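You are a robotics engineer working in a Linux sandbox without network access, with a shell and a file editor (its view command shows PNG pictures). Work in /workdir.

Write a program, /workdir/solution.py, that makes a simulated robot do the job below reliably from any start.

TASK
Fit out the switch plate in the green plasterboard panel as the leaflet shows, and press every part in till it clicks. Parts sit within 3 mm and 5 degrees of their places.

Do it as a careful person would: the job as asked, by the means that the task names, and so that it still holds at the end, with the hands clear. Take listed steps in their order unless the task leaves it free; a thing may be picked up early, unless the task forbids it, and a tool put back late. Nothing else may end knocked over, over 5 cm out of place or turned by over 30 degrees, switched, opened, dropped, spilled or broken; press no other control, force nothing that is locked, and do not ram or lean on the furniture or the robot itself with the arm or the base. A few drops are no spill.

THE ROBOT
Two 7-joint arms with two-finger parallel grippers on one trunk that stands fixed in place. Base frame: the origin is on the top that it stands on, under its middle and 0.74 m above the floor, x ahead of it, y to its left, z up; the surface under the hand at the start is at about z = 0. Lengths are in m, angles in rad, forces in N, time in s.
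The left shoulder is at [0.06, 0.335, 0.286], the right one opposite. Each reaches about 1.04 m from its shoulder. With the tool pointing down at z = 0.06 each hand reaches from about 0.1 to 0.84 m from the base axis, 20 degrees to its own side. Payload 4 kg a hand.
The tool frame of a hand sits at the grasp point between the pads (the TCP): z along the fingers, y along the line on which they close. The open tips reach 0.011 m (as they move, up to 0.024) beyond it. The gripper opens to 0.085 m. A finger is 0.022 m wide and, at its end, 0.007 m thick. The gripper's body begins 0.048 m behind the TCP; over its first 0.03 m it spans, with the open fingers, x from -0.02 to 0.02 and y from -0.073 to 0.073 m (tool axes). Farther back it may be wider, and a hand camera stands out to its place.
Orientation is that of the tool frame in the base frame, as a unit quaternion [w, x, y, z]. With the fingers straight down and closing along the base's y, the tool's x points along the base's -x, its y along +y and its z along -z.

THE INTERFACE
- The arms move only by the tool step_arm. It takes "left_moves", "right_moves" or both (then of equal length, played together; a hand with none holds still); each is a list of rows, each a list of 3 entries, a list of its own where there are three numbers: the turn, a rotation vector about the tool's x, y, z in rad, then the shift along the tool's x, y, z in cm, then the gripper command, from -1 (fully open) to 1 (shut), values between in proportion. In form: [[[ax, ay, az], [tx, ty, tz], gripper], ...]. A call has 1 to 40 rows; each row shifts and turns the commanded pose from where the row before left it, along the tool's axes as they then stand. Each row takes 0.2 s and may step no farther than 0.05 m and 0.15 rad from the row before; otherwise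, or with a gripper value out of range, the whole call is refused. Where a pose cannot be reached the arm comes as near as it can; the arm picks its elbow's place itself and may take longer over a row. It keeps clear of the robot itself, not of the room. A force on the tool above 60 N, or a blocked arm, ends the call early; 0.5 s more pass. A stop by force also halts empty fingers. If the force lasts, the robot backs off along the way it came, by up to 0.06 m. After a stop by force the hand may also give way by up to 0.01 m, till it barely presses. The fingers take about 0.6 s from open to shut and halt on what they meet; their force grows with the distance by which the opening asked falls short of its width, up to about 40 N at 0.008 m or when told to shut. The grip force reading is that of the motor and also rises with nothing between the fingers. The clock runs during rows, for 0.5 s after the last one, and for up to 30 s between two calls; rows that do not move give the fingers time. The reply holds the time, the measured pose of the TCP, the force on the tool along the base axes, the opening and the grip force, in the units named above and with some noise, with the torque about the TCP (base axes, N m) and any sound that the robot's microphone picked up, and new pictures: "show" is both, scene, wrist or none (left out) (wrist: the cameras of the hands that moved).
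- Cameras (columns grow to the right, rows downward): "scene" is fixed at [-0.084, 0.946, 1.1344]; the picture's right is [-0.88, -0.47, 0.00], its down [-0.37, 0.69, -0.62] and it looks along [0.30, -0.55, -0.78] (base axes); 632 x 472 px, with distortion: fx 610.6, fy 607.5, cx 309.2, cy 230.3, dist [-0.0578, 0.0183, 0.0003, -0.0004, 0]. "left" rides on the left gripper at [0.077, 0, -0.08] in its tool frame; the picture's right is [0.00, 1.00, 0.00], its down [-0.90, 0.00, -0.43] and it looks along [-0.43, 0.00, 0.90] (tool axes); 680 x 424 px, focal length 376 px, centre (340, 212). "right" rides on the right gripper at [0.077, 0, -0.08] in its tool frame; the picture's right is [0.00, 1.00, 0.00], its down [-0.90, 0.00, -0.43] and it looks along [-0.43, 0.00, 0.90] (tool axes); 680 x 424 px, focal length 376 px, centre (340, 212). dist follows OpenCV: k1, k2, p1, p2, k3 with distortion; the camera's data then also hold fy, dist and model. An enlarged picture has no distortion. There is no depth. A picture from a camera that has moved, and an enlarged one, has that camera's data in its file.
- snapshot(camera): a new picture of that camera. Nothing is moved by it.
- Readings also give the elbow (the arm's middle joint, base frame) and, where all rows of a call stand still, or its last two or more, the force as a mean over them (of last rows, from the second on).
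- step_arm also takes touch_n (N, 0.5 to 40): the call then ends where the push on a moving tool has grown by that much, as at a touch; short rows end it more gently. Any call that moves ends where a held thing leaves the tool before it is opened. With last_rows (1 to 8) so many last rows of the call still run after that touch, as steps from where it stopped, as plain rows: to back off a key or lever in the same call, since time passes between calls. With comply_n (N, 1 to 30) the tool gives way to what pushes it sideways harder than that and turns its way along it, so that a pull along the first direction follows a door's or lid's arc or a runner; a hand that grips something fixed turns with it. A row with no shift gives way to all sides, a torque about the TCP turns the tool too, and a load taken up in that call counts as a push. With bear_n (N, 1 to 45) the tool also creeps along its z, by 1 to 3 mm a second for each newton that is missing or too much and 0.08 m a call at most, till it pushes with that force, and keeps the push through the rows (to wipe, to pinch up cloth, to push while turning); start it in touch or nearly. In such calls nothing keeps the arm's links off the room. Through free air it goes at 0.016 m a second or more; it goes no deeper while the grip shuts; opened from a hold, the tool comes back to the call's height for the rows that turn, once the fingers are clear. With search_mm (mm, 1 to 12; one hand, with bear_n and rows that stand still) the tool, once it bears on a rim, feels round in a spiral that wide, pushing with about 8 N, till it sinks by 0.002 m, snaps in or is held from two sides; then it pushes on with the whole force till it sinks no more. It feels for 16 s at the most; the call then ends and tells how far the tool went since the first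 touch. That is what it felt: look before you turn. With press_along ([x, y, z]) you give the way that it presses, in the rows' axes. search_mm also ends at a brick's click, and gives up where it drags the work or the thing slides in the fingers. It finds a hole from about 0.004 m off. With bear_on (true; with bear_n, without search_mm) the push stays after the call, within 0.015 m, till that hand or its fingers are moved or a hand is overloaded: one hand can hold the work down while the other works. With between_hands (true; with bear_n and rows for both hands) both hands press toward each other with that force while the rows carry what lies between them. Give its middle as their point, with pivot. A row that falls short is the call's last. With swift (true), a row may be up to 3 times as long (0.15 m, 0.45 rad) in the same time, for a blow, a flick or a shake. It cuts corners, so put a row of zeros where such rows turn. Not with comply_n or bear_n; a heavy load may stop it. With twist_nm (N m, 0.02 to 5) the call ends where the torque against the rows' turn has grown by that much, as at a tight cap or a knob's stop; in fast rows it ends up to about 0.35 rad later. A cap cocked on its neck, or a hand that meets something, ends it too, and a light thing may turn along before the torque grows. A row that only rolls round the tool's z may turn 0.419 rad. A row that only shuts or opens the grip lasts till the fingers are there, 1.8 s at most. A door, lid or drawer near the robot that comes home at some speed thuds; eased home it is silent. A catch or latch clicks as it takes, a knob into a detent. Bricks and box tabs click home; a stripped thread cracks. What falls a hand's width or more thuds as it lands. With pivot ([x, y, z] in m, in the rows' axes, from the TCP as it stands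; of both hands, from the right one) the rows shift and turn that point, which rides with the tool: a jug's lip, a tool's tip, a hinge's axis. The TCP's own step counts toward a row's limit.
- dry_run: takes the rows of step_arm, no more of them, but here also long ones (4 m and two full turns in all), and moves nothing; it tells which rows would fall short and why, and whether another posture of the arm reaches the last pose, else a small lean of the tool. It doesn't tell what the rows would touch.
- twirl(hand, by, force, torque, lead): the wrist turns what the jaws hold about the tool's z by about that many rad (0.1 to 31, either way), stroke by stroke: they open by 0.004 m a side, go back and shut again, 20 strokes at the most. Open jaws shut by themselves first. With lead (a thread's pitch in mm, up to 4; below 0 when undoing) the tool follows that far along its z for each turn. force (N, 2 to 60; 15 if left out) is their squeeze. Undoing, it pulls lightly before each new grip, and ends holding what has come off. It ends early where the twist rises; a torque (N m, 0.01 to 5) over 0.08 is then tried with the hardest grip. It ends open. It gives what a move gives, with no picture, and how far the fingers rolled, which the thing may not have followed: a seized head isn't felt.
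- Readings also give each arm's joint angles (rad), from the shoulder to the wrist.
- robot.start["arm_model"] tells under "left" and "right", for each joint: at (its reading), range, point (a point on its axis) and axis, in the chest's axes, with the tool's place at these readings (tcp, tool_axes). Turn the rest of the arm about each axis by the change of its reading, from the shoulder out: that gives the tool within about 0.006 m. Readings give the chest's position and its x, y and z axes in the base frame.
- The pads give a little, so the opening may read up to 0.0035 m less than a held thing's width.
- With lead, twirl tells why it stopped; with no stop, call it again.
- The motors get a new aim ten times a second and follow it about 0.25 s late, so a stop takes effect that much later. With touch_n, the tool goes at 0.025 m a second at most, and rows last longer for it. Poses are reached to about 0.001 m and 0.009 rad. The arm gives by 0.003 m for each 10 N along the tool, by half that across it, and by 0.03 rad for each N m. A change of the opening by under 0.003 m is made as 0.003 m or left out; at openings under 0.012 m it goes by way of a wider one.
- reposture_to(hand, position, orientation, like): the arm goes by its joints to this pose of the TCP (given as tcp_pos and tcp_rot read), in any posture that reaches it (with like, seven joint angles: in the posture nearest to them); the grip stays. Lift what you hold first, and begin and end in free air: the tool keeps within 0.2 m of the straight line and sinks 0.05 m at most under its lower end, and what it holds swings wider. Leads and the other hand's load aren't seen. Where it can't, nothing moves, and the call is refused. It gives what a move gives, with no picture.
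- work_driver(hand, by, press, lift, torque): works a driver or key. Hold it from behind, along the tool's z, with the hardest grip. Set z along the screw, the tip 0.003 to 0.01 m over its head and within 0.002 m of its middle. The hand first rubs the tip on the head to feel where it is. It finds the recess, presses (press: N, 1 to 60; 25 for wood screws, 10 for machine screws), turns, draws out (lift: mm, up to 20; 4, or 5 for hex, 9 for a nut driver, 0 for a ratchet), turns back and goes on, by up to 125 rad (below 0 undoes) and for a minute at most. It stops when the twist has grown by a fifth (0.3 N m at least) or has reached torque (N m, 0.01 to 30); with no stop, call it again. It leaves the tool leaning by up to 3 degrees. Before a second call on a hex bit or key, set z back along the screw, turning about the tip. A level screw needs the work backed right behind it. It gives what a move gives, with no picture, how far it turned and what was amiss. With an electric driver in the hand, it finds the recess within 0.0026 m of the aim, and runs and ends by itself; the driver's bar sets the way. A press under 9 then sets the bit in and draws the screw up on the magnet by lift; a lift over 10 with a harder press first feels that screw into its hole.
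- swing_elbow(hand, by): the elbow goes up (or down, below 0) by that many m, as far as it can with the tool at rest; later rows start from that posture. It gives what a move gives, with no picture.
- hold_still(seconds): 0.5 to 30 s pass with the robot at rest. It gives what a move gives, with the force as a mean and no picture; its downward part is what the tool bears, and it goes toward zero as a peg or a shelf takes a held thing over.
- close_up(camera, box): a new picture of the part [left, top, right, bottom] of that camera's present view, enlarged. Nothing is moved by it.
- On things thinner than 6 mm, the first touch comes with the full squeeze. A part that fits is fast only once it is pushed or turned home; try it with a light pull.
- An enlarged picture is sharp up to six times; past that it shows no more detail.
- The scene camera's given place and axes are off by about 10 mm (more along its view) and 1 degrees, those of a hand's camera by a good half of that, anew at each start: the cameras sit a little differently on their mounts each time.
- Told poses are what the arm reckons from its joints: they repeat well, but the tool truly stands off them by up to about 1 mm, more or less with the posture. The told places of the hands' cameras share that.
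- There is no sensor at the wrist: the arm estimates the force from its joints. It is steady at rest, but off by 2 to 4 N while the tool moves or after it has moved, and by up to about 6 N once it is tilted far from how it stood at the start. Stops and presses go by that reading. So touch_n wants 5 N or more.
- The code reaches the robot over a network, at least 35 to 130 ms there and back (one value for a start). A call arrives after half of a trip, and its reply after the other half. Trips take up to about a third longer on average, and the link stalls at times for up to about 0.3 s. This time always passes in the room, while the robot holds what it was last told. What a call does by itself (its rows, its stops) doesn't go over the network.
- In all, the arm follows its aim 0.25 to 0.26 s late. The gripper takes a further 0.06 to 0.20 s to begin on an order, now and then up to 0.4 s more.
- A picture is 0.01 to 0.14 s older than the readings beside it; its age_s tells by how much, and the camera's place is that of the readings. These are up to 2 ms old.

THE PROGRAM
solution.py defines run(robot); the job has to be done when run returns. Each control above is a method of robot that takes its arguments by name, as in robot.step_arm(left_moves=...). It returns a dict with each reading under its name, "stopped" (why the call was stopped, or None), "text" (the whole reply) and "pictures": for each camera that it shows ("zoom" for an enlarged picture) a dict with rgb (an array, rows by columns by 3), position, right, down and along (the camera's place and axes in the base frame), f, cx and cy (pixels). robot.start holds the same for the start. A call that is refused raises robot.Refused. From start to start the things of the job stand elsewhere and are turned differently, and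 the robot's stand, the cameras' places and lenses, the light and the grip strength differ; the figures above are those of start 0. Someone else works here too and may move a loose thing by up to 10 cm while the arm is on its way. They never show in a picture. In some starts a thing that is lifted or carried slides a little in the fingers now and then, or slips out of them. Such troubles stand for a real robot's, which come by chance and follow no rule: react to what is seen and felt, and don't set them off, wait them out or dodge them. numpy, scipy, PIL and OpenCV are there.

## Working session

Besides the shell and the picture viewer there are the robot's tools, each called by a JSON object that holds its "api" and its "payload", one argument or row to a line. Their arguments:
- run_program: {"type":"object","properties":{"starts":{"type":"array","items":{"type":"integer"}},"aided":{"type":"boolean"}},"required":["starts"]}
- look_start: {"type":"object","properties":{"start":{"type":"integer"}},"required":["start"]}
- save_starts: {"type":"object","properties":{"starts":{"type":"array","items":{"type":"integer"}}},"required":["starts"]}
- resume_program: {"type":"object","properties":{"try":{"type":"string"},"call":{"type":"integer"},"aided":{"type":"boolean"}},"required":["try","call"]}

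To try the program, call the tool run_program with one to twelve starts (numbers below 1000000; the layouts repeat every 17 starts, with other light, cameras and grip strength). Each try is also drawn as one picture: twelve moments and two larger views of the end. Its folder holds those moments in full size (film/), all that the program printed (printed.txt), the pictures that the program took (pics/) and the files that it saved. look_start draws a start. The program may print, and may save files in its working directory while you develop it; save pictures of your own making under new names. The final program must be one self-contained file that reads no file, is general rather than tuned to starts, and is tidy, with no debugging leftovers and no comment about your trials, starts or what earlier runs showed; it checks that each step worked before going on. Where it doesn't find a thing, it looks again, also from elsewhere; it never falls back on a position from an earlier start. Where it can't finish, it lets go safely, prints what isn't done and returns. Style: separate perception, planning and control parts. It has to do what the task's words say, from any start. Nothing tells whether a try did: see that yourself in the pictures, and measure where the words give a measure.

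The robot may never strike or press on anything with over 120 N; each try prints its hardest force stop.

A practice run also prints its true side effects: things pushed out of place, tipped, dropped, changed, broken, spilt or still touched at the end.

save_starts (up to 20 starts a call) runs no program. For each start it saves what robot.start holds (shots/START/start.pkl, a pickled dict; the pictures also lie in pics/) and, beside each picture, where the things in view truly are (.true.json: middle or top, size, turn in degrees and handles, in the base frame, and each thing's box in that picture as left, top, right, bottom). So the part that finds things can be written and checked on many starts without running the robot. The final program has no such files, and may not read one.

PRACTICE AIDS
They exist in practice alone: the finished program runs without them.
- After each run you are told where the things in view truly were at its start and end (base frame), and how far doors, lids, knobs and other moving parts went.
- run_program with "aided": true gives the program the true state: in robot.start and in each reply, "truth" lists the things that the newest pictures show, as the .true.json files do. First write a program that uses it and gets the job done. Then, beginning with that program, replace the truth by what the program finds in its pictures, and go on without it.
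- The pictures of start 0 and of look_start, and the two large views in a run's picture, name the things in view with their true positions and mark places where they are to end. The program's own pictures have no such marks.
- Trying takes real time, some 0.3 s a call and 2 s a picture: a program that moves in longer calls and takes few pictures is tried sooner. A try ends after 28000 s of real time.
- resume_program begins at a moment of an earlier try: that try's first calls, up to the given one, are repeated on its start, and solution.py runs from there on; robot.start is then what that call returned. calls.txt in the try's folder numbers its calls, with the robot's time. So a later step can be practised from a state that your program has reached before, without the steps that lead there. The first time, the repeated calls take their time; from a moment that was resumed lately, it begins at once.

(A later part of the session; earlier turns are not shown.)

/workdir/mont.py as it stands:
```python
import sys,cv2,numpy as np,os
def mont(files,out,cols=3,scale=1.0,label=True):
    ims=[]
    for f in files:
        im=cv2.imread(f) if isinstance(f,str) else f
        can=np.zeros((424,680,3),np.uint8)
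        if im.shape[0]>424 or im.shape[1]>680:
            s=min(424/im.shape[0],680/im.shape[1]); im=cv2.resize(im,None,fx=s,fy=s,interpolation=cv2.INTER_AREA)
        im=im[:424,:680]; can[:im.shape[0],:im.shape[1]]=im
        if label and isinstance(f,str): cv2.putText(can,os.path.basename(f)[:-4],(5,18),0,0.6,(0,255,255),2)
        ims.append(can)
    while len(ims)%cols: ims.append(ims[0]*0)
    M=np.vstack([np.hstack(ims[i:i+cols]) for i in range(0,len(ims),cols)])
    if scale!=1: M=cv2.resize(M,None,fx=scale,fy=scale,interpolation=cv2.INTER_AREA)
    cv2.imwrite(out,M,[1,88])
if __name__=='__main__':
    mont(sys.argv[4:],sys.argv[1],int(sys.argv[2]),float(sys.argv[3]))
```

```bash
cd /workdir && cat src/g_job.py src/e_control.py src/dev.py
```

```text
# ======================================================================================
# Control: picking, placing and pressing
# ======================================================================================

SEATING_FORCE, FIRM_FORCE, HARDEST_FORCE = 10, 30, 52
MOST_SETBACKS = 12      # in one step


class Fitter:
    """Takes the parts one by one to their seats."""

    def __init__(self, cell):
        self.cell, self.scene = cell, cell.scene
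        self.transfer = None        # the pick and place under way
        self.vain_presses = 0       # presses of the next part that gave no click
        self.unclicked = []

    def clicked(self):
        """Whether the next part has snapped in and not popped out again."""
        return self.cell.sounds[-1:] == ["snap"]

    def measure(self, arm, part):
        """Measure a loose part anew with the camera of the arm that is to take it."""
        TAG[0] = "measure"
        kind, surroundings = part.kind, self.scene.surroundings(part)
        if kind in FRAMES:
            views = self.cell.look_round(arm, part.middle(), 0.30)
            guesses = [(kind, part.pose @ turn("x", roll)) for roll in (-0.1, 0.1)]
        else:
            views = self.cell.look_round(arm, part.middle(), 0.22, 0.10)
            guesses = guess_poses([kind], part.middle(), views, surroundings)
        readings = identify([(kind, part.pose), *guesses], views, surroundings)
        if not readings:
            log("not measured", kind, views[0].number)
            self.scene.loose.remove(part)
            raise Setback(f"the {kind} is no longer where it was")
        log("measured", kind, views[0].number, round(readings[kind][0]), show(readings[kind][1]), round(np.linalg.norm(apply(readings[kind][1], part.shape.middle) - part.middle()) / MM, 1))
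        part.pose = readings[kind][1]

    def measure_held(self, arm):
        """Find how the part lies between the fingers, where it may have slid or swung."""
        held = arm.held
        TAG[0] = "held"
        view = arm.picture(apply(arm.aim @ held.pose, held.shape.middle), 2.4 * held.shape.radius + 0.01, of_held=True)
        support, T = fit_held(held.kind, held.pose, held.grip_width, view)
        change = T @ inv(held.pose)
        log("held", view.number, support, "turn", np.round(np.degrees(rotvec(change[:3, :3])), 1), "shift", np.round((T - held.pose)[:3, 3] / MM, 2))
        if support > 0.35:
            held.pose = T
        return support > 0.35

    def measure_plate(self, arm, hiders=Boxes()):
        TAG[0] = "plate"
        view, plate, panel = arm.picture(), self.scene.plate(), self.scene.panel
        T = fit(plate, panel, [view], COARSE + FINE, (1e-4, 1e-4, 1.0, 0.05, 0.05, 0.001), hiders)
        support = edge_support(plate, T, [view], hiders)
        log("plate", view.number, support, np.round((inv(panel) @ T)[:3, 3] / MM, 2), np.degrees(wrap(yaw_of(T) - yaw_of(panel))))
        if support < 0.45:
            raise Setback("the panel is no longer where it was")
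        self.scene.panel = T

    def pick(self, arm, part, transfer):
        """Grip the part and lift it clear."""
        scene, grasp, source = self.scene, transfer.grasp, transfer.source
        tool = source @ grasp.poses
        arm.width = float(grasp.openings)
        arm.travel(tool @ shift(z=-0.04), scene.obstacles())
        TAG[0] = "hover"
        view, hiders = arm.picture(part.middle(), 2.6 * min(part.shape.radius, 0.06)), scene.surroundings(part).hiders
        seen = fit(part.shape, source, [view], FINE, (0.01, 0.01, 0.01, MM, MM, 0.3 * MM), hiders)
        support = edge_support(part.shape, seen, [view], hiders)
        log("hover", view.number, support, np.round((seen - source)[:3, 3] / MM, 1), "lean", round(np.degrees(lean_of(tool))), "w", grasp.widths, grasp.rooms)
        if support < 0.4:
            scene.loose.remove(part)
            raise Setback(f"the {part.kind} is no longer where it was")
        touched = arm.follow(line_path(arm.aim, tool, 0.01), touch_n=9)
        if touched or apart(arm.measured(), tool)[0] > MM: log("  approach", touched, (inv(tool) @ arm.measured())[:3, 3] / MM)
        if not touched and apart(arm.measured(), tool)[0] > MM:
            arm.follow(line_path(arm.aim, tool, MM), touch_n=9)
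        blocked = apart(arm.measured(), tool)[0] > 2 * MM
        if not blocked:
            arm.set_width(0.0)
        rough = transfer.purpose == "free"
        if blocked or (arm.opening() < 6 * MM if rough else abs(arm.opening() - grasp.widths + 0.5 * MM) > 2.5 * MM):
            log("  failed grip", bool(blocked), arm.opening(), (inv(tool) @ arm.measured())[:3, 3] / MM)
            arm.let_go(float(grasp.openings))
            raise Setback(f"the fingers got no hold of the {part.kind}")
        scene.loose.remove(part)
        self.transfer, arm.held = transfer, Part(part.kind, inv(arm.measured()) @ source, arm.opening())
        arm.held.times_moved = part.times_moved
        arm.line(raised(arm.aim, 0.02), step=0.01)
        if not rough and not self.measure_held(arm):
            raise Setback(f"the {part.kind} lies badly in the fingers")

    def set_down(self, arm, goal):
        """Lower the held part till it touches at the goal, and leave it there."""
        held = arm.held
        arm.travel(raised(goal, 0.02) @ inv(held.pose), self.scene.obstacles())
        seen = self.transfer.purpose != "free" and self.measure_held(arm)
        tool = goal @ inv(held.pose)
        arm.line(raised(tool, 0.006 if seen else 0.02))
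        arm.feel_along(raised(tool, -0.004 - PANEL_TOP * (goal[2, 3] > PANEL_TOP)), force=5)
        log("  set down", np.round((arm.measured() - tool)[:3, 3] / MM, 1))
        part = Part(held.kind, goal)
        part.times_moved = held.times_moved + 1
        arm.let_go(float(self.transfer.grasp.openings))
        self.scene.loose.append(part)
        return part

    def line_up(self, arm, spin, aside):
        """Bring the held part close over its seat, measuring part and plate on the way down."""
        scene, held = self.scene, arm.held
        hover = hover_height(held.shape, scene.seat() @ spin, scene.obstacles())
        frame = held.kind in FRAMES
        arm.travel(raised(scene.seat() @ spin, 0.08 if frame else hover + 0.02) @ inv(held.pose), scene.obstacles())
        self.measure_plate(arm)
        arm.line(raised(scene.seat() @ spin, hover) @ inv(held.pose))
        if not self.measure_held(arm):
            raise Setback(f"the {held.kind} lies badly in the fingers")
        if not frame:
            self.measure_plate(arm)
        for _ in range(2):
            arm.line(raised(scene.seat() @ aside @ spin, hover) @ inv(held.pose))

    def insert(self, arm, goal):
        """Put the held part on its seat, ready to be pressed home, and leave it there."""
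        scene, held = self.scene, arm.held
        spin, aside, limit = inv(scene.seat()) @ goal, scene.room_beside_seat(), rest_height(held.kind)

        def height():
            return (inv(scene.seat()) @ arm.measured() @ held.pose)[2, 3]

        for _ in range(3):
            self.line_up(arm, spin, aside)
            tool, beside = (scene.seat() @ offset @ spin @ inv(held.pose) for offset in (np.eye(4), aside))
            arm.feel_along(raised(beside, 0.007), raised(tool, 0.007), raised(tool, -0.002))
            log("  touch", np.round((inv(scene.seat()) @ arm.measured() @ held.pose)[:3, 3] / MM, 2), arm.load())
            arm.push(SEATING_FORCE, tool[2, 3] - MM)
            log("  pushed", np.round((inv(scene.seat()) @ arm.measured() @ held.pose)[:3, 3] / MM, 2), arm.load())
            if height() > limit and not self.clicked():
                arm.feel_for_hole()
                log("  SEARCHED", np.round((inv(scene.seat()) @ arm.measured() @ held.pose)[:3, 3] / MM, 2), arm.load(), arm.reply["text"][:200])
            if height() < limit + 2.5 * MM or self.clicked():
                part = Part(held.kind, raised(scene.seat() @ spin, max(height(), 0)))
                scene.loose.append(part)
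                arm.let_go(held.grip_width + 6 * MM)
                return part
            arm.ease()
            arm.line(raised(arm.aim, 0.02), step=0.01)
            self.measure_held(arm)
        raise Setback(f"the {held.kind} does not go into its seat")

    def press(self, part):
        """Press the part home with the fingertips, till it clicks."""
        scene, sounds = self.scene, self.cell.sounds
        side, contact = plan_press(scene, self.cell.active.side, self.cell.active.aim)
        arm = self.cell.use(side)
        arm.width = PRESS_OPENINGS.get(part.kind, 0.0)
        arm.travel(raised(scene.seat() @ contact, 0.035), scene.obstacles())
        self.measure_plate(arm, part.boxes())
        tool, heard = scene.seat() @ contact, len(sounds)
        arm.line(raised(tool, 0.03))
        arm.feel_along(raised(tool, 0.008), raised(tool, -0.004))
        proud = arm.measured()[2, 3] - tool[2, 3]
        in_place = -2.5 * MM < proud < rest_height(part.kind) + 4.5 * MM
        if in_place:
            arm.push(FIRM_FORCE if self.clicked() else HARDEST_FORCE, tool[2, 3] - 3 * MM, lambda: len(sounds) > heard and self.clicked())
        log("  press", arm.name, "from", round(proud / MM, 1), "to", round((arm.measured() - tool)[2, 3] / MM, 1), "load", round(arm.load()), sounds)
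        arm.ease()
        arm.line(raised(tool, 0.035), step=0.015)
        if not in_place:
            part.misplaced = True
            raise Setback(f"the {part.kind} does not lie right on its seat")

    def confirm(self, part):
        """See that the part sits in its place, and count its step as done."""
        scene, arm = self.scene, self.cell.active
        TAG[0] = "check"
        views, plate = self.cell.view_plate(arm), scene.plate()
        scene.panel = fit(plate, scene.panel, views, COARSE + FINE, ON_TABLE, part.boxes())
        seat, hiders = scene.seat(), plate.boxes.at(scene.panel)
        T = fit(part.shape, seat, views, COARSE[2:] + FINE, (0.03, 0.03, 0.05, 0.01, 0.01, 0.002), hiders)
        support = edge_support(part.shape, T, views, hiders)
        log("CHECK", part.kind, views[0].number, support, show(inv(seat) @ T))
        if support < 0.3 or apart(T, seat)[0] > 3 * MM:
            raise Setback(f"the {part.kind} is not seen in its place")
        if not self.clicked():
            self.unclicked.append(part.kind)
        scene.loose.remove(part)
        scene.steps_done += 1
        scene.failed_transfers, self.vain_presses = [], 0
        self.cell.sounds.clear()
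        self.cell.record = (arm, scene.panel, views)

    def bring_to_seat(self, part):
        """Carry the part to its seat, regripping it on the table as often as that takes."""
        scene = self.scene
        for _ in range(7):
            on_panel = part.middle()[2] > PANEL_TOP - 0.015
            arm = self.cell.active if on_panel else self.cell.use(self.next_move(part).side)
            self.measure(arm, part)
            if scene.on_seat(part) and (self.clicked() or part.kind in NARROW_MODULES or not part.misplaced):
                return part
            transfer = self.next_move(part)
            arm = self.cell.use(transfer.side)
            log("plan", arm.name, transfer.purpose, transfer.cost, show(transfer.goal))
            try:
                self.pick(arm, part, transfer)
                if transfer.purpose == "seat":
                    return self.insert(arm, transfer.goal)
                part = self.set_down(arm, transfer.goal)
            except Setback:
                scene.failed_transfers.append(transfer)
                raise
        raise Setback(f"the {part.kind} cannot be brought into a pose for fitting")

    def next_move(self, part):
        transfer = plan_next_move(self.scene, part)
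        if transfer is None:
            self.scene.loose.remove(part)
            raise Setback(f"no way to take the {part.kind}")
        return transfer

    def fit_next(self):
        """Do the next step of the leaflet."""
        scene = self.scene
        kind = scene.to_fit()[0]
        log("==== STEP", scene.steps_done, kind, self.cell.active.reply["time_s"])
        self.cell.search(kind)
        part = min(scene.parts(kind), key=lambda part: (part.middle()[2] < PANEL_TOP - 0.015, tilt_of(part.pose)))
        part = self.bring_to_seat(part)
        self.press(part)
        if not self.clicked():
            self.vain_presses += 1
            if self.vain_presses < 4:
                part.misplaced = self.vain_presses > 1
                scene.try_twin_seat()
                raise Setback(f"the {kind} did not click")
        self.confirm(part)

    def free_hands(self):
        """Put back what a hand still holds, and bring both hands up."""
        for arm in self.cell.arms.values():
            if arm.held:
                arm.rise(min(arm.aim[2, 3] + 0.02, 0.2))
                self.set_down(arm, self.transfer.source)
            arm.rise(0.15)

    def recover(self, setbacks):
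        """Get ready for another attempt; the more setbacks there were, the more is looked at again."""
        self.free_hands()
        if self.cell.surveys == 0 or setbacks % 4 == 0:
            self.scene.loose = [part for part in self.scene.loose if part.kind != self.scene.to_fit()[0]]
            self.cell.survey()
        else:
            self.cell.search_panel(self.cell.active)

    def withdraw(self):
        """Leave the work with both hands empty and clear of it."""
        with contextlib.suppress(Setback):
            self.free_hands()
        for arm in self.cell.arms.values():
            with contextlib.suppress(Setback):
                if arm.held:
                    arm.feel_along(raised(arm.aim, -arm.aim[2, 3]))
                    arm.let_go(arm.opening() + 0.01)
                arm.width = FULL_OPENING
                self.cell.park(arm)


def run(robot):
    fitter = Fitter(Workcell(robot))
    scene, setbacks = fitter.scene, 0
    while scene.to_fit() and setbacks < MOST_SETBACKS:
        try:
            if setbacks:
                fitter.recover(setbacks)
            fitter.fit_next()
            setbacks = 0
        except (Setback, ValueError) as setback:
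            setbacks += 1
            print(f"Setback: {setback}.")
            if not isinstance(setback, Setback): import traceback; log(traceback.format_exc())
            log("SETBACK", setback, fitter.cell.active.reply["time_s"], show(fitter.cell.active.aim))
    fitter.withdraw()
    if fitter.unclicked:
        print("In place, but no click was heard:", ", ".join(fitter.unclicked))
    print("Not fitted: " + ", ".join(scene.to_fit()) if scene.to_fit() else "All parts are fitted.")


# ======================================================================================
# Control: one arm
# ======================================================================================

GIVE = 0.3 * MM     # how far the arm yields for each newton on the tool


class Setback(Exception):
    """A step did not go as planned; the caller looks again and retries."""


class Arm:
    """Moves one hand and takes its pictures. It keeps track of the pose that it has commanded."""

    def __init__(self, robot, name, sounds):
        self.robot, self.name, self.sounds = robot, name, sounds
        self.side = 1 if name == "left" else -1
        self.reply = robot.start
        self.aim = self.measured()
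        self.width = FULL_OPENING
        self.eye = Eye()
        self.held = None        # the part in the fingers, with its pose in the tool frame
        self.idle_force = 0.0

    def read(self, key):
        return np.array(self.reply[f"{self.name}_{key}"])

    def measured(self):
        return pose(Rotation.from_quat(np.roll(self.read("tcp_rot"), -1)).as_matrix(), self.read("tcp_pos"))

    def opening(self):
        return float(self.read("opening"))

    def body(self):
        if self.held:
            return hand_boxes(self.opening()) + self.held.boxes()
        return hand_boxes(*sorted((self.opening(), self.width)))

    def _call(self, control, **arguments):
        try:
            reply = getattr(self.robot, control)(**arguments)
        except self.robot.Refused as refusal:
            raise Setback(f"{control} was refused: {refusal}") from None
        self.sounds += re.findall("snap|pop", str(reply.get("heard")))
        return reply

    def _mind_hold(self):
        if self.held and ("left the tool" in str(self.reply["stopped"]) or self.opening() < self.held.grip_width - 5 * MM):
            kind, self.held = self.held.kind, None
            raise Setback(f"the {kind} slipped out of the fingers")

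    def _rows(self, path):
        steps = inv(np.concatenate([[self.aim], path[:-1]])) @ path
        grip = float(np.clip(1 - 2 * self.width / FULL_OPENING, -1, 1))
        return [[rotvec(T[:3, :3]).tolist(), (100 * T[:3, 3]).tolist(), grip] for T in steps]

    def follow(self, path, loaded=False, **options):
        """Play a path; loaded says that it ends pressing on something. Returns why it was stopped, or None."""
        while len(path):
            piece, path = path[:40], path[40:]
            self.reply = self._call("step_arm", **{f"{self.name}_moves": self._rows(piece)}, **options)
            stopped, measured = self.reply["stopped"], self.measured()
            distance, angle = apart(measured, piece[-1])
            if "bear_n" in options:
                self.aim = raised(measured, -GIVE * max(self.load(), 0))
            elif loaded and not stopped:
                self.aim = piece[-1]
            elif stopped or distance > 2.5 * MM or angle > 0.03:
                self.aim = measured
            else:
                self.aim = nudge(piece[-1], 0.25 * step_to(piece[-1], measured))
            self._mind_hold()
            if stopped and "left the tool" in stopped:
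                path = refined(self.aim, np.concatenate([piece[np.argmin(apart(piece, measured)[0]):], path]))
            elif stopped:
                return stopped
        return None

    def run_path(self, path):
        """Play a path through free air and make sure that the hand got to its end."""
        for _ in range(2):
            stopped = self.follow(np.concatenate([path, path[-1:]]))
            distance, angle = apart(self.measured(), path[-1])
            if not stopped and distance < 4 * MM and angle < 0.04:
                return
            log("  short", self.name, stopped, distance, angle, self.reply["text"][:300])
            if stopped or distance > 0.02 or angle > 0.2:
                break
            path = line_path(self.aim, path[-1])
        raise Setback(f"the {self.name} hand did not arrive ({stopped or 'it fell short'})")

    def line(self, goal, step=0.04):
        self.run_path(line_path(self.aim, goal, step))

    def set_width(self, width):
        self.width = min(width, FULL_OPENING)
        self.follow(np.array([self.aim]))

    def load(self):
        """The upward force on the tool, beyond what was read before the last approach."""
        return self.read("ft_force")[2] - self.idle_force

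    def feel_along(self, *stations, force=6):
        """Go slowly through the stations till something is touched. Returns whether it was."""
        self.idle_force = np.clip(self.read("ft_force")[2], -3, 3)
        starts = [self.aim, *stations[:-1]]
        legs = [line_path(A, B, MM if B is stations[-1] else 4 * MM) for A, B in zip(starts, stations)]
        return self.follow(np.concatenate(legs), touch_n=force) is not None

    def push(self, force, floor, enough=lambda: False):
        """Press straight down with growing force, but not so far that the TCP sinks under the floor."""
        for _ in range(16):
            missing = force - self.load()
            if missing < 1.5 or self.measured()[2, 3] < floor or enough():
                break
            if self.follow(np.array([raised(self.aim, -min(missing * GIVE, 3 * MM))] * 3), loaded=True):
                break

    def ease(self):
        """Take the load off the tool without pulling at what it holds."""
        self.follow(line_path(self.aim, raised(self.measured(), -0.5 * MM), 3 * MM))

    def feel_for_hole(self):
        down = self.aim[:3, :3].T @ -UP
        self.follow(np.array([self.aim] * 5), bear_n=10, search_mm=3, press_along=down.tolist())

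    def let_go(self, width):
        """Open the fingers that wide and draw them back."""
        self.ease()
        self.held = None
        self.set_width(width)
        self.line(self.aim @ shift(z=-0.035), step=0.015)

    def rise(self, height):
        """Go straight up to that height, or as far as the arm reaches."""
        self.follow(line_path(self.aim, raised(self.aim, max(height - self.aim[2, 3], 0))))

    def reposture(self, T):
        """Go to a pose by the joints, into the posture with the elbow up."""
        orientation = np.roll(Rotation.from_matrix(T[:3, :3]).as_quat(), 1)
        self.reply = self._call("reposture_to", hand=self.name, position=T[:3, 3].tolist(), orientation=orientation.tolist(),
                                like=posture(self.side, T).tolist())
        self.aim = self.measured()
        self._mind_hold()

    def path_to(self, goal, obstacles):
        return plan_path(self.side, self.aim, self.read("joint angles")[6], goal, self.body(), obstacles)

    def _in_reach(self, path):
        rows = self._rows(path[:40])
        return "fall short" not in self._call("dry_run", **{f"{self.name}_moves": rows})["text"]

    def travel(self, goal, obstacles):
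        """Go to a pose over the obstacles, with whatever the hand carries."""
        path = self.path_to(goal, obstacles)
        wound_up = abs(self.read("joint angles")[0]) > 2.1
        if path is None or wound_up or not self._in_reach(path):
            log("  reposture", self.name, path is None, self.read("joint angles"))
            self.rise(0.24)
            self.reposture(shift(0.40, 0.25 * self.side, 0.28) @ FINGERS_DOWN)
            path = self.path_to(goal, obstacles)
            if path is None:
                raise Setback(f"no path for the {self.name} hand")
        self.run_path(path)

    def picture(self, point=None, size=None, of_held=False):
        """A view from the hand's camera; with a size, enlarged to show that much around the point."""
        if size is None:
            picture = self._call("snapshot", camera=self.name)["pictures"][self.name]
        else:
            x, y, depth = apply(inv(nudge(self.aim @ self.eye.mount, self.eye.mount_error)), point)
            centre = np.array(PICTURE_SIZE) / 2
            half = centre * np.clip(FOCAL_LENGTH * size / depth / PICTURE_SIZE[1], 1 / 6, 0.995)
            middle = np.clip(centre + FOCAL_LENGTH * np.array([x, y]) / depth, half, 2 * centre - half)
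            box = [int(v) for v in (*(middle - half), *(middle + half))]
            picture = self._call("close_up", camera=self.name, box=box)["pictures"]["zoom"]
        self.eye.learn_mount(self.measured(), picture)
        hiders = finger_boxes(self.opening() + 5 * MM * of_held, grow=1.0)
        if self.held and not of_held:
            hiders += self.held.boxes()
        return keep(View(picture, hiders, self.eye), picture, self)


import pickle, time, os
_N = [0]
def log(*a):
    print(*[np.round(x, 4).tolist() if isinstance(x, np.ndarray) else round(float(x), 4) if isinstance(x, (float, np.floating)) else x for x in a], file=open('log.txt','a'))
def keep(view, picture, arm):
    _N[0] += 1
    d = {k: v for k, v in picture.items() if k != 'rgb'}
    d.update(aim=arm.aim, hand=arm.name, opening=arm.opening(), mount=arm.eye.mount, mount_error=arm.eye.mount_error, cast=arm.eye.cast, tag=TAG[0],
             reading={k: v for k, v in arm.reply.items() if k not in ('pictures', 'text', 'arm_model', 'truth')}, truth=TRUTH[0],
             png=cv2.imencode('.png', picture['rgb'][:, :, ::-1])[1].tobytes())
    view.number = _N[0]
    pickle.dump(d, open(f'p{_N[0]:03d}.pkl', 'wb'))
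    return view
TAG = ['']
def show(T):
    return f'p{np.round(T[:3,3]/MM,1)} yaw {np.degrees(yaw_of(T)):.1f} z{np.round(np.degrees(T[:2,2]),1)}{T[2,2]:+.2f}'
_es = edge_support
def edge_support(shape, T, views, hiders=Boxes(), **k):
    for v in views:
        if hasattr(v, 'number') and not v.outline_only:
            im = np.clip(v.image[:, :, ::-1], 0, 255).astype(np.uint8).copy(); m = Matches(shape, T, v, 0.5, hiders)
            if m.count:
                for u, w in zip(m.pixels, m.weight): cv2.circle(im, tuple(int(x) for x in u * 16), 16, (0, 255, 0) if w > 0.3 else (255, 0, 255), -1, cv2.LINE_AA, 4)
            cv2.imwrite(f'o{v.number:03d}.jpg', im)
    return _es(shape, T, views, hiders, **k)
CALLS = [0]; TRUTH = [None]
RESUME = None
class _Counted:
    def __init__(self, robot): self._r = robot; self.start = robot.start; self.Refused = robot.Refused
    def __getattr__(self, name):
        f = getattr(self._r, name)
        def g(**k):
            CALLS[0] += 1
            r = f(**k); TRUTH[0] = r.get('truth') or TRUTH[0]
            if r.get('stopped') and 'changed by' not in r['stopped'] or r.get('heard'): log('    call', CALLS[0], name, r.get('time_s'), (r.get('stopped') or '')[:70], r.get('heard') or '')
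            return r
        return g
def _state(cell):
    s = cell.scene
    return dict(call=CALLS[0], eyes={k: (a.eye.mount_error, a.eye.cast, a.eye.calibrated, a.width) for k, a in cell.arms.items()}, panel=s.panel, leaflet=s.leaflet, boards=s.boards,
                loose=[(p.kind, p.pose, p.times_moved) for p in s.loose], unknown=s.unknown, steps=s.steps_done, order=s.steps, active=cell.active.side)
_fn = Fitter.fit_next
def _fit_next(self, *a, **k):
    global RESUME
    cell, s = self.cell, self.scene
    if RESUME is not None:
        st, RESUME = pickle.loads(RESUME), None
        CALLS[0] = st['call']
        for j, arm in cell.arms.items(): arm.eye.mount_error, arm.eye.cast, arm.eye.calibrated, arm.width = st['eyes'][j]
        s.panel, s.leaflet, s.boards, s.unknown, s.steps_done = st['panel'], st['leaflet'], st['boards'], st['unknown'], st['steps']
        s.steps = st.get('order', s.steps); s.loose = [Part(kind, T) for kind, T, _ in st['loose']]; cell.surveys = 1
        arm = cell.use(st.get('active', 1)); cell.record = (arm, s.panel, cell.view_plate(arm))
    elif cell.surveys:
        pickle.dump(_state(cell), open(f'state{s.steps_done:02d}_{CALLS[0]:04d}.pk', 'wb'))
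    return _fn(self, *a, **k)
Fitter.fit_next = _fit_next
_run = run
def run(robot):
    t = time.process_time()
    try: _run(_Counted(robot))
    except Exception:
        import traceback; log(traceback.format_exc()); raise
    log('cpu', time.process_time() - t, 'calls', CALLS[0], 'pictures', _N[0])
```

```bash
cd /workdir && cat src/c2_colours.py src/c3_search.py
```

```text
# ======================================================================================
# Perception: colours and footprints
# ======================================================================================

# Colours as log(R / G), log(B / G), which light and shade leave unchanged.
COLOURS = {"green": (-0.06, -0.175), "wood": (0.18, -0.33), "table": (0.24, -0.22), "grey": (0.01, -0.06),
           "red": (0.90, -0.17), "blue": (-0.50, 0.45), "orange": (0.57, -0.95)}
PALE = ("grey", "green")
MAP_LOW, MAP_SIZE, CELL = np.array([-0.04, -0.70]), (400, 700), 2 * MM


def chroma(rgb):
    return np.log(rgb[..., [0, 2]] + 2) - np.log(rgb[..., 1:2] + 2)


def colour_cast(views):
    """The colour cast that best explains panel, boards and table in the views."""
    step, bins = 0.005, 240
    pixels = np.concatenate([chroma(view.image[::3, ::3]).reshape(-1, 2) for view in views])
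    counts = np.histogram2d(*pixels.T, bins, [(-step * bins / 2, step * bins / 2)] * 2)[0]
    counts = np.log(cv2.GaussianBlur(counts, (0, 0), 2) + 1)
    casts = np.c_[tuple(grid(*[np.arange(-0.13, 0.13, step)] * 2))]
    score = sum(counts[tuple(np.int32((casts + COLOURS[name]) / step + bins / 2).T)] for name in ("green", "wood", "table"))
    return casts[score.argmax()]


def colour_mask(view, *names):
    """The pixels whose nearest known colour is one of those named; "changed" names those marked as changed."""
    if "changed" in names:
        return view.changed
    if view.labels is None:
        tint = cv2.GaussianBlur(chroma(view.image), (0, 0), 1.0) - view.eye.cast
        tint[(view.image[..., 0] > 245) & (tint[..., 1] < -0.28)] = COLOURS["orange"]     # its highlights are clipped
        view.labels = np.uint8(np.argmin([np.float32(np.square(tint - colour).sum(2)) for colour in COLOURS.values()], axis=0))
    return np.isin(view.labels, [list(COLOURS).index(name) for name in names])


def silhouette(view, *colours):
    """A copy of the view that shows nothing but the outline of what has these colours."""
    plain = copy.copy(view)
    mask = cv2.morphologyEx(np.float32(colour_mask(view, *colours)), cv2.MORPH_OPEN, np.ones((3, 3)))
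    plain.image, plain.outline_only = np.dstack([cv2.GaussianBlur(100 * mask, (0, 0), 1)] * 3), True
    return plain


def with_changes(view, panel, earlier, panel_then, beside=()):
    """The view, with those pixels marked that differ from an earlier view of the panel or have these colours beside it."""
    corners = np.c_[rectangle(330, 170), [5] * 4] * MM
    warp = cv2.getPerspectiveTransform(np.float32(earlier.project(apply(panel_then, corners))), np.float32(view.project(apply(panel, corners))))
    old = cv2.warpPerspective(earlier.image, warp, view.image.shape[1::-1], borderMode=cv2.BORDER_REPLICATE)
    on_panel = outline_mask(view, solids_at(SHAPES["panel"], panel), 2)
    old, new = np.log(old + 12), np.log(view.image + 12)
    old += np.median((new - old)[on_panel], axis=0)

    def excess(now, before):
        return now - np.clip(now, cv2.erode(before, np.ones((3, 3))), cv2.dilate(before, np.ones((3, 3))))

    light = excess(new.mean(2), old.mean(2))
    tint = np.linalg.norm(excess(*(cv2.GaussianBlur(image - image.mean(2, keepdims=True), (0, 0), 1) for image in (new, old))), axis=2)
    grain = 4 * np.exp(-new.min(2))
    darker = (light < -0.4) & (old.mean(2) > np.median(old[on_panel]) - 1.0)
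    differs = np.where(on_panel, (light > 0.08 + grain) | darker | (tint > 0.025 + grain), colour_mask(view, *beside))
    differs &= ~outline_mask(view, view.fingers.corners(), 2)
    view.changed = cv2.morphologyEx(np.uint8(differs), cv2.MORPH_CLOSE, np.ones((7, 7))) > 0
    return view


def outline_mask(view, bodies, grow=0):
    """The pixels covered by convex bodies, each given by its corners, and grow pixels round them."""
    mask = np.zeros(view.image.shape[:2], np.uint8)
    for corners in bodies:
        corners = corners[view.depth(corners) > 0.01]
        if len(corners) > 2:
            cv2.fillConvexPoly(mask, cv2.convexHull(np.int32(view.project(corners) * 8)), 1, shift=3)
    return cv2.dilate(mask, np.ones((2 * grow + 1,) * 2)) > 0


def solids_at(shape, T):
    return [apply(T, corners) for _, _, corners in shape.solids]


def cell_points(cells, height):
    cells = np.asarray(cells, float)
    return np.concatenate([MAP_LOW + cells * CELL, np.full_like(cells[..., :1], height)], -1)


def overhead(views, colours, height, hiders=()):
    """A map of a level plane: the share of the views that show the colours at each cell; nan if none sees it."""
    cells = np.moveaxis(np.indices(MAP_SIZE), 0, -1)
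    points = cell_points(cells.reshape(-1, 2), height)
    votes, voters = np.zeros(len(points)), np.zeros(len(points))
    for view in views:
        pixels = view.project(points)
        inside = np.flatnonzero(view.shows(pixels))
        columns, rows = np.int32(pixels[inside] + 0.5).T
        free = ~outline_mask(view, [*view.fingers.corners(), *hiders], 2)[rows, columns]
        votes[inside] += free & colour_mask(view, *colours)[rows, columns]
        voters[inside] += free
    return (votes / np.where(voters > 0, voters, np.nan)).reshape(cells.shape[:2])


def footprint(shape, T, size, origin):
    """The map cells that a shape covers at a pose; origin is the place of the first cell."""
    mask = np.zeros(size, np.uint8)
    for corners in solids_at(shape, T):
        cv2.fillConvexPoly(mask, cv2.convexHull(np.int32((corners[:, 1::-1] - origin[::-1]) / CELL * 8)), 1, shift=3)
    return mask


def match_footprint(chart, shape, height, yaws=np.arange(0, np.pi, np.pi / 60)):
    """The level pose at which the shape's footprint, with an empty ring round it, fits a map best."""
    half = int(shape.radius / CELL) + 8
    evidence = np.float32(np.nan_to_num(2 * chart - 1))
    found = []
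    for yaw in yaws:
        inside = footprint(shape, turn("z", yaw), (2 * half + 1,) * 2, np.full(2, -half * CELL))
        ring = cv2.dilate(inside, np.ones((11, 11))) - inside
        template = np.float32(inside / inside.sum() - 0.5 * ring / ring.sum())
        score = cv2.filter2D(evidence, -1, template, borderType=cv2.BORDER_CONSTANT)
        found.append((score.max(), yaw, np.unravel_index(score.argmax(), score.shape)))
    _, yaw, cell = max(found)
    return shift(*cell_points(cell, height)) @ turn("z", yaw)


# ======================================================================================
# Perception: finding things
# ======================================================================================

PART_COLOURS = {"switch": ("red",), "data module": ("blue",), "dust stopper": ("orange",)}
WIDE = (10.0, 7.0, 5.0, 3.0, 2.0)
PAD_ILLUSION = 1.1 * MM     # a part whose edges sink into the pads looks smaller, and so that much farther off


def colours_of(kind):
    return PART_COLOURS.get(kind, PALE)


def stripe_share(view, T):
    """How much of the place of the panel's stripe is red in the view."""
    along = np.linspace(-0.05, 0.05, 21)
    points = apply(T, np.c_[along, np.full(21, -0.07), 0 * along])
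    pixels = view.project(points)
    columns, rows = np.int32(pixels[view.shows(pixels) & ~behind(view.fingers, points, view.origin)] + 0.5).T
    return colour_mask(view, "red")[rows, columns].sum() / (len(rows) + 3)


def find_panel(view):
    """The pose of the panel's top, or None. A camera that is not yet calibrated may see it too high, too low or aslant."""
    shape, found = SHAPES["panel"], []
    slack, rises = (ON_TABLE, [0.0]) if view.eye.calibrated else (NEAR_TABLE, [-0.02, 0.0, 0.02, 0.04])
    for height in PANEL_TOP + np.array(rises):
        T = match_footprint(overhead([view], ("green",), height), shape, height)
        T = fit(shape, T, [silhouette(view, "green")], WIDE, slack)
        T = max((T, T @ turn("z", np.pi)), key=lambda guess: stripe_share(view, guess))
        T = fit(shape, T, [view], COARSE + FINE[:3], slack)
        if stripe_share(view, T) > 0.4 and edge_support(shape, T, [view], width=1.0) > 0.55:
            found.append(T)
    return max(found, key=lambda T: evidence(shape, T, [view]), default=None)


def find_board(views, side, hiders):
    chart = overhead(views, ("wood",), BOARD_TOP, hiders) - 0.5 * overhead(views, ("table",), BOARD_TOP, hiders)
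    chart = np.clip(chart + 0.5, 0, 1)
    across = side * cell_points(np.c_[np.zeros(MAP_SIZE[1]), np.arange(MAP_SIZE[1])], 0)[:, 1]
    chart[:, (across < 0) | (across > 0.56)] = 0
    T = match_footprint(chart, SHAPES["board"], BOARD_TOP)
    return fit(SHAPES["board"], T, views, (4.0, 3.0, 2.0, 1.0, 1.0), ON_TABLE)


def find_leaflet(views, hiders):
    chart = overhead(views, PALE, 0.0, hiders)
    chart[:int((0.45 - MAP_LOW[0]) / CELL)] = 0
    return match_footprint(chart, SHAPES["leaflet"], 0.0, np.linspace(-0.5, 0.5, 21))


def find_frame(kind, views, colours, charts, rolls=(0.0,)):
    """Support and pose of a frame, from maps of its colours, each under the height of its plane."""
    shape, outlines = SHAPES[kind], [silhouette(view, *colours) for view in views]
    flat = [match_footprint(chart, shape, height - shape.corners[:, 2].min()) for height, chart in charts.items()]
    rough = [fit(shape, T @ turn("x", roll), outlines, WIDE + (2.0, 2.0), (0.1, 0.1, 0.1, 0.02, 0.02, 0.01)) for T in flat for roll in rolls]
    poses = [fit(shape, T @ turn("x", roll), views, COARSE + FINE) for T in rough for roll in (0.0, -0.12, 0.12)]
    best = max(poses, key=lambda T: evidence(shape, T, views))
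    return edge_support(shape, best, views), best


def find_spots(chart, share, height):
    """The middles of the blobs in a map that are as large as a part, the largest first; both ends of long blobs too."""
    mask = cv2.morphologyEx(np.uint8(np.nan_to_num(chart) > share), cv2.MORPH_CLOSE, np.ones((3, 3)))
    count, labels = cv2.connectedComponents(cv2.morphologyEx(mask, cv2.MORPH_OPEN, np.ones((3, 3))))
    spots = []
    for cells in sorted((np.argwhere(labels == k) for k in range(1, count)), key=len, reverse=True):
        if len(cells) * CELL ** 2 > 160e-6:
            spreads, axes = np.linalg.eigh(np.cov(cells.T))
            length = np.sqrt(12 * spreads[1])
            shares = () if length * CELL > 0.13 else (0.0,) if length * CELL < 0.065 else (-0.28, 0.28, 0.0)
            spots += [cell_points(cells.mean(0) + share * length * axes[:, 1], height) for share in shares]
    return spots


def changed_spots(views, panel):
    """The places on the panel where the views show changes."""
    height = PANEL_TOP + 0.012
    chart = overhead(views, ("changed",), height) * footprint(SHAPES["panel"], panel, MAP_SIZE, MAP_LOW)
    return [point for share in (0.7, 0.4) for point in find_spots(chart, share, height)[:3]]


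def still_there(kind, T, views, hiders):
    """Whether the views show a part's colours where it was last seen."""
    shown = []
    for view in views:
        covered = outline_mask(view, solids_at(SHAPES[kind], T)) & ~outline_mask(view, [*view.fingers.corners(), *hiders])
        shown += list(colour_mask(view, *colours_of(kind))[covered])
    return len(shown) > 0 and np.mean(shown) > 0.45


def sample_orientations(count=300, spins=15):
    """Orientations spread evenly, given that every part looks the same after half a turn about its z."""
    k, spin = grid(np.arange(count), np.arange(spins) * np.pi / spins)
    return (turn("z", k * 2.399963) @ turn("y", np.arccos(1 - (2 * k + 1) / count)) @ turn("z", spin))[:, :3, :3]


ORIENTATIONS = sample_orientations()
SEARCH_OFFSETS = np.c_[tuple(grid(*[np.arange(-18, 19, 2) * MM] * 3))]


class EdgeChart:
    """The edges round a point of a picture, blurred and sorted by direction, to try many poses at once."""

    DIRECTIONS, STEP, HALF, PLAY = 8, 1.5 * MM, 28, 16      # HALF holds a part and PLAY its shifts, both in steps

    def __init__(self, view, point):
        scale, size = view.focal / view.depth(point) * self.STEP, 2 * (self.HALF + self.PLAY) + 1
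        self.sight = unit(view.origin - point)
        self.slopes = np.float32((view.project(point + MM * np.eye(3)) - view.project(point)).T / (MM * scale))
        warp = np.c_[np.eye(2) * scale, view.project(point) - scale * (size // 2)]
        dx, dy = (cv2.Sobel(view.image, cv2.CV_32F, *order) / 8 for order in ((1, 0), (0, 1)))
        hidden = outline_mask(view, view.fingers.corners())
        spread = cv2.getStructuringElement(cv2.MORPH_ELLIPSE, (int(1.6 * scale) | 1,) * 2)
        charts = []
        for angle in np.arange(self.DIRECTIONS) * np.pi / self.DIRECTIONS:
            c, s = np.float32([np.cos(angle), np.sin(angle)])
            across, askew = np.square(c * dy - s * dx).sum(2), np.square(c * dx + s * dy).sum(2)
            strength = cv2.dilate(cv2.GaussianBlur(across / (across + 25 + 3 * askew), (0, 0), 0.7), spread)
            strength = cv2.GaussianBlur(np.where(hidden, 0, strength - 0.35), (0, 0), 0.6 * scale)
            charts.append(cv2.warpAffine(strength, warp, (size, size), flags=cv2.WARP_INVERSE_MAP | cv2.INTER_LINEAR))
        shifts = 2 * self.PLAY + 1
        self.windows = np.lib.stride_tricks.sliding_window_view(np.array(charts), (shifts, shifts), (1, 2))
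        column, row = np.clip(np.rint(SEARCH_OFFSETS @ self.slopes.T).astype(int) + self.PLAY, 0, shifts - 1).T
        self.shift_of_offset = row * shifts + column

    def scores(self, shape, R):
        """How well the shape lies on the edges, for each orientation and each shift in the picture."""
        sight, slopes, size = self.sight @ R, self.slopes @ np.float32(R), 2 * self.HALF + 1
        front1, front2 = sight @ shape.face1[::3].T > 0, sight @ shape.face2[::3].T > 0
        case, k = np.nonzero((front1 != front2) | front1 & ~shape.limbs[::3])
        places = (slopes @ np.float32(shape.points - shape.middle)[::3].T)[case, :, k].T
        along = (slopes @ np.float32(shape.tangents)[::3].T)[case, :, k].T * self.STEP
        column, row = np.int32(np.clip(places + self.HALF + 0.5, 0, size - 1))
        direction = np.int32(np.rint(np.arctan2(along[1], along[0]) / np.pi * self.DIRECTIONS)) % self.DIRECTIONS
        lengths, cells, total = np.hypot(*along), row * size + column, 0
        for k, windows in enumerate(self.windows):
            own = direction == k
            templates = csr_matrix((lengths[own], (case[own], cells[own])), (len(R), size ** 2), np.float32)
            total += templates.minimum(1.3) @ windows.reshape(size ** 2, -1)
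        return total


class Surroundings:
    """What is known to be round a part: boxes that hide it, boxes that bear it, and the plate with its next seat."""

    def __init__(self, hiders, solid, plate, panel, seat):
        self.hiders, self.solid = hiders, solid
        self.plate, self.panel, self.seat = plate, panel, seat

    def own_support(self, shape, T, views):
        """The edge support of a part, without those edges that the plate would show there anyway."""
        weights = []
        for view in views:
            own, old = Matches(shape, T, view, 0.5, self.hiders), Matches(self.plate, self.panel, view, 0.5)
            shared = np.zeros(own.count, bool)
            if own.count and old.count:
                between = (own.pixels[:, None] - old.pixels) * own.scale[:, None, None] / MM
                in_line = (np.abs(own.normals @ old.normals.T) > 0.95) & (np.abs(dot(between, old.normals)) < 0.8)
                shared = (in_line & (dot(between, between) < 2.5 ** 2)).any(1)
            weights += list(own.weight[~shared])
        return np.sum(weights) / (len(weights) + 3)

    def doubt(self, shape, poses):
        """What speaks against each pose because the part would float or sink into something, in units of evidence."""
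        gap = clearance(shape.boxes, poses, self.solid, 0.012) / MM * (apart(poses, self.seat)[0] > 0.012)
        return np.where(gap > -10, 4 * np.maximum(np.abs(gap) - 2.5, 0), np.inf)


def guess_poses(kinds, point, views, surroundings):
    """Kinds and rough poses, unlike each other, that fit the edges round a point."""
    charts, found = [EdgeChart(view, point) for view in views], []
    for kind in kinds:
        shape = SHAPES[kind]
        R = ORIENTATIONS[::15] if shape.round else ORIENTATIONS
        tables = [np.concatenate([chart.scores(shape, some) for some in np.array_split(R, 3)]) for chart in charts]
        likely = np.argsort(-sum(table.max(1) for table in tables))[:600]
        scores = sum(table[likely][:, chart.shift_of_offset] for table, chart in zip(tables, charts))
        poses = pose(R[likely], point + SEARCH_OFFSETS[scores.argmax(1)] - R[likely] @ shape.middle)
        scores = scores.max(1) - 1000 * np.isinf(surroundings.doubt(shape, poses))
        for rank in range(30):
            T = poses[scores.argmax()]
            found.append((rank < 3, scores.max(), kind, T))
            spun_alike = shape.round | (np.abs(poses[:, :3, 0] @ T[:3, 0]) > 0.96)
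            scores[(poses[:, :3, 2] @ T[:3, 2] > 0.96) & spun_alike & (apart(poses, T)[0] < 6 * MM)] = -np.inf
    found.sort(key=lambda entry: entry[:2], reverse=True)
    return [entry[2:] for entry in found[:30 + 3 * len(kinds)]]


def identify(guesses, views, surroundings):
    """What a thing may be, from guessed kinds and poses: evidence and pose for each kind that fits, the best first."""
    hiders, found = surroundings.hiders, []

    def try_out(kind, guess, widths):
        shape = SHAPES[kind]
        T = fit(shape, guess, views, widths, hiders=hiders)
        found.append((evidence(shape, T, views, hiders) - surroundings.doubt(shape, T[None])[0], kind, T))

    for kind, guess in guesses:
        try_out(kind, guess, COARSE[1:] + FINE[1:])
    _, kind, best = max(found, key=lambda entry: entry[0])
    for step in np.vstack([np.eye(6), -np.eye(6)]) * [0.08, 0.08, 0.04, 2 * MM, 2 * MM, 2 * MM]:
        try_out(kind, nudge(best, step), FINE)
    readings = {}
    for score, kind, T in sorted(found, key=lambda entry: -entry[0]):
        readings.setdefault(kind, (score, T))
    return {kind: (score, T) for kind, (score, T) in readings.items()
            if score > 15 and surroundings.own_support(SHAPES[kind], T, views) > 0.49 - score / 2000}


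def fit_held(kind, expected, width, view):
    """Support and pose, in the tool frame, of a part between the fingers: it can slide and swing only along the pads."""
    shape, across = SHAPES[kind], np.abs(expected[1, :3]) > 0.7
    slack = np.r_[np.where(across, 0.1, 0.02), np.where(across, 0.001, 0.003)]
    pads = shift(z=tip_reach(width) - 3 * MM)

    def best(swings, xs, zs):
        swing, x, z = grid(swings, np.array(xs) * MM, np.array(zs) * MM)
        guesses = view.tool @ pads @ shift(x, 0, z) @ turn("y", swing) @ inv(pads) @ expected
        poses = [fit(shape, guess, [view], widths, slack) for guess in guesses for widths in (FINE, COARSE + FINE)]
        return max(((evidence(shape, T, [view]), T) for T in poses), key=lambda entry: entry[0])

    score, T = best([0], [0], [0])
    doubtful = edge_support(shape, T, [view]) < 0.65
    other_score, other = best(np.arange(-3, 4) * 0.17, (-5, 0, 5), (0, 4, 8, 12)) if doubtful else best([0], [0], (4, 8))
    T = other if other_score > 1.15 * score + 5 else T
    nearer = unit(view.origin - apply(T, shape.middle)) * PAD_ILLUSION * (kind not in (*FRAMES, "knob"))
    return edge_support(shape, T, [view]), inv(view.tool) @ shift(*nearer) @ T
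```

```bash
cd /workdir && cat dv.py | head -80; grep -n "frame on plate" runs/02[123]*/*/log.txt 2>/dev/null | head -20 || true; ls runs | tail -5
```

```text
import pickle,glob,cv2,numpy as np,os
from mont import mont
def loadp(f):
    d=pickle.load(open(f,'rb')); d['rgb']=cv2.imdecode(np.frombuffer(d.pop('png'),np.uint8),1)[:,:,::-1].copy(); d['file']=f; return d
def pics(run,tag=None,hand=None):
    out=[]
    for f in sorted(glob.glob(run+'/p*.pkl')):
        d=pickle.load(open(f,'rb'))
        if (tag is None or d['tag']==tag) and (hand is None or d['hand']==hand): out.append(loadp(f))
    return out
def bgr(d,label=None):
    im=d['rgb'][:,:,::-1].copy()
    if label: cv2.putText(im,str(label),(5,22),0,0.8,(0,255,255),2)
    return im
GATHER=sorted(glob.glob('/workdir/runs/01[23]_start*'),key=lambda r:int(r.split('start')[1]))
def num(r): return int(r.split('start')[1].strip('/'))
def truth(r): return pickle.load(open(r+'/truth.pk','rb'))
def draw(S,shape,T,view,im=None,col=(0,255,0),hiders=None,r=1.0):
    im=np.clip(view.image[:,:,::-1],0,255).astype(np.uint8).copy() if im is None else im
    m=S.Matches(shape,T,view,0.5,hiders or S.Boxes())
    if m.count:
        for u,w in zip(m.pixels,m.weight): cv2.circle(im,(int(round(u[0]*16)),int(round(u[1]*16))),int(14*r),col if w>0.3 else (255,0,255),-1,cv2.LINE_AA,4)
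    return im
np.set_printoptions(suppress=True,linewidth=200)
def eyes(S,r):
    CAL=pickle.load(open('/workdir/cal.pk','rb')); out={}
    for h in ('left','right'):
        if (num(r),h) in CAL:
            e=S.Eye(); e.mount_error,e.cast,e.panel=CAL[num(r),h]; out[h]=e
    return out
def view_of(S,d,eye=None):
    if isinstance(d,str): d=loadp(d)
    if eye is None: eye=S.Eye(); eye.mount_error,eye.cast,eye.mount=d['mount_error'],d['cast'],d.get('mount',S.CAMERA_MOUNT); eye.calibrated=bool(np.any(eye.mount_error))
    return S.View(d,S.finger_boxes(d['opening'],grow=1.0),eye)
def V(S,run,*ns): return [view_of(S,f'/workdir/runs/{run}/p{n:03d}.pkl') for n in ns]
def scene_of(S,run,step,k=0):
    st=pickle.load(open(sorted(glob.glob(f'/workdir/runs/{run}/state{step:02d}_*.pk'))[k],'rb')); s=S.Scene()
    s.panel,s.leaflet,s.boards,s.unknown,s.steps_done=st['panel'],st['leaflet'],st['boards'],st['unknown'],st['steps']
    s.steps=st.get('order',s.steps); s.loose=[S.Part(kind,T) for kind,T,_ in st['loose']]; return s
023_start139
023_start141
023_start142
023_start143
023_start144
```

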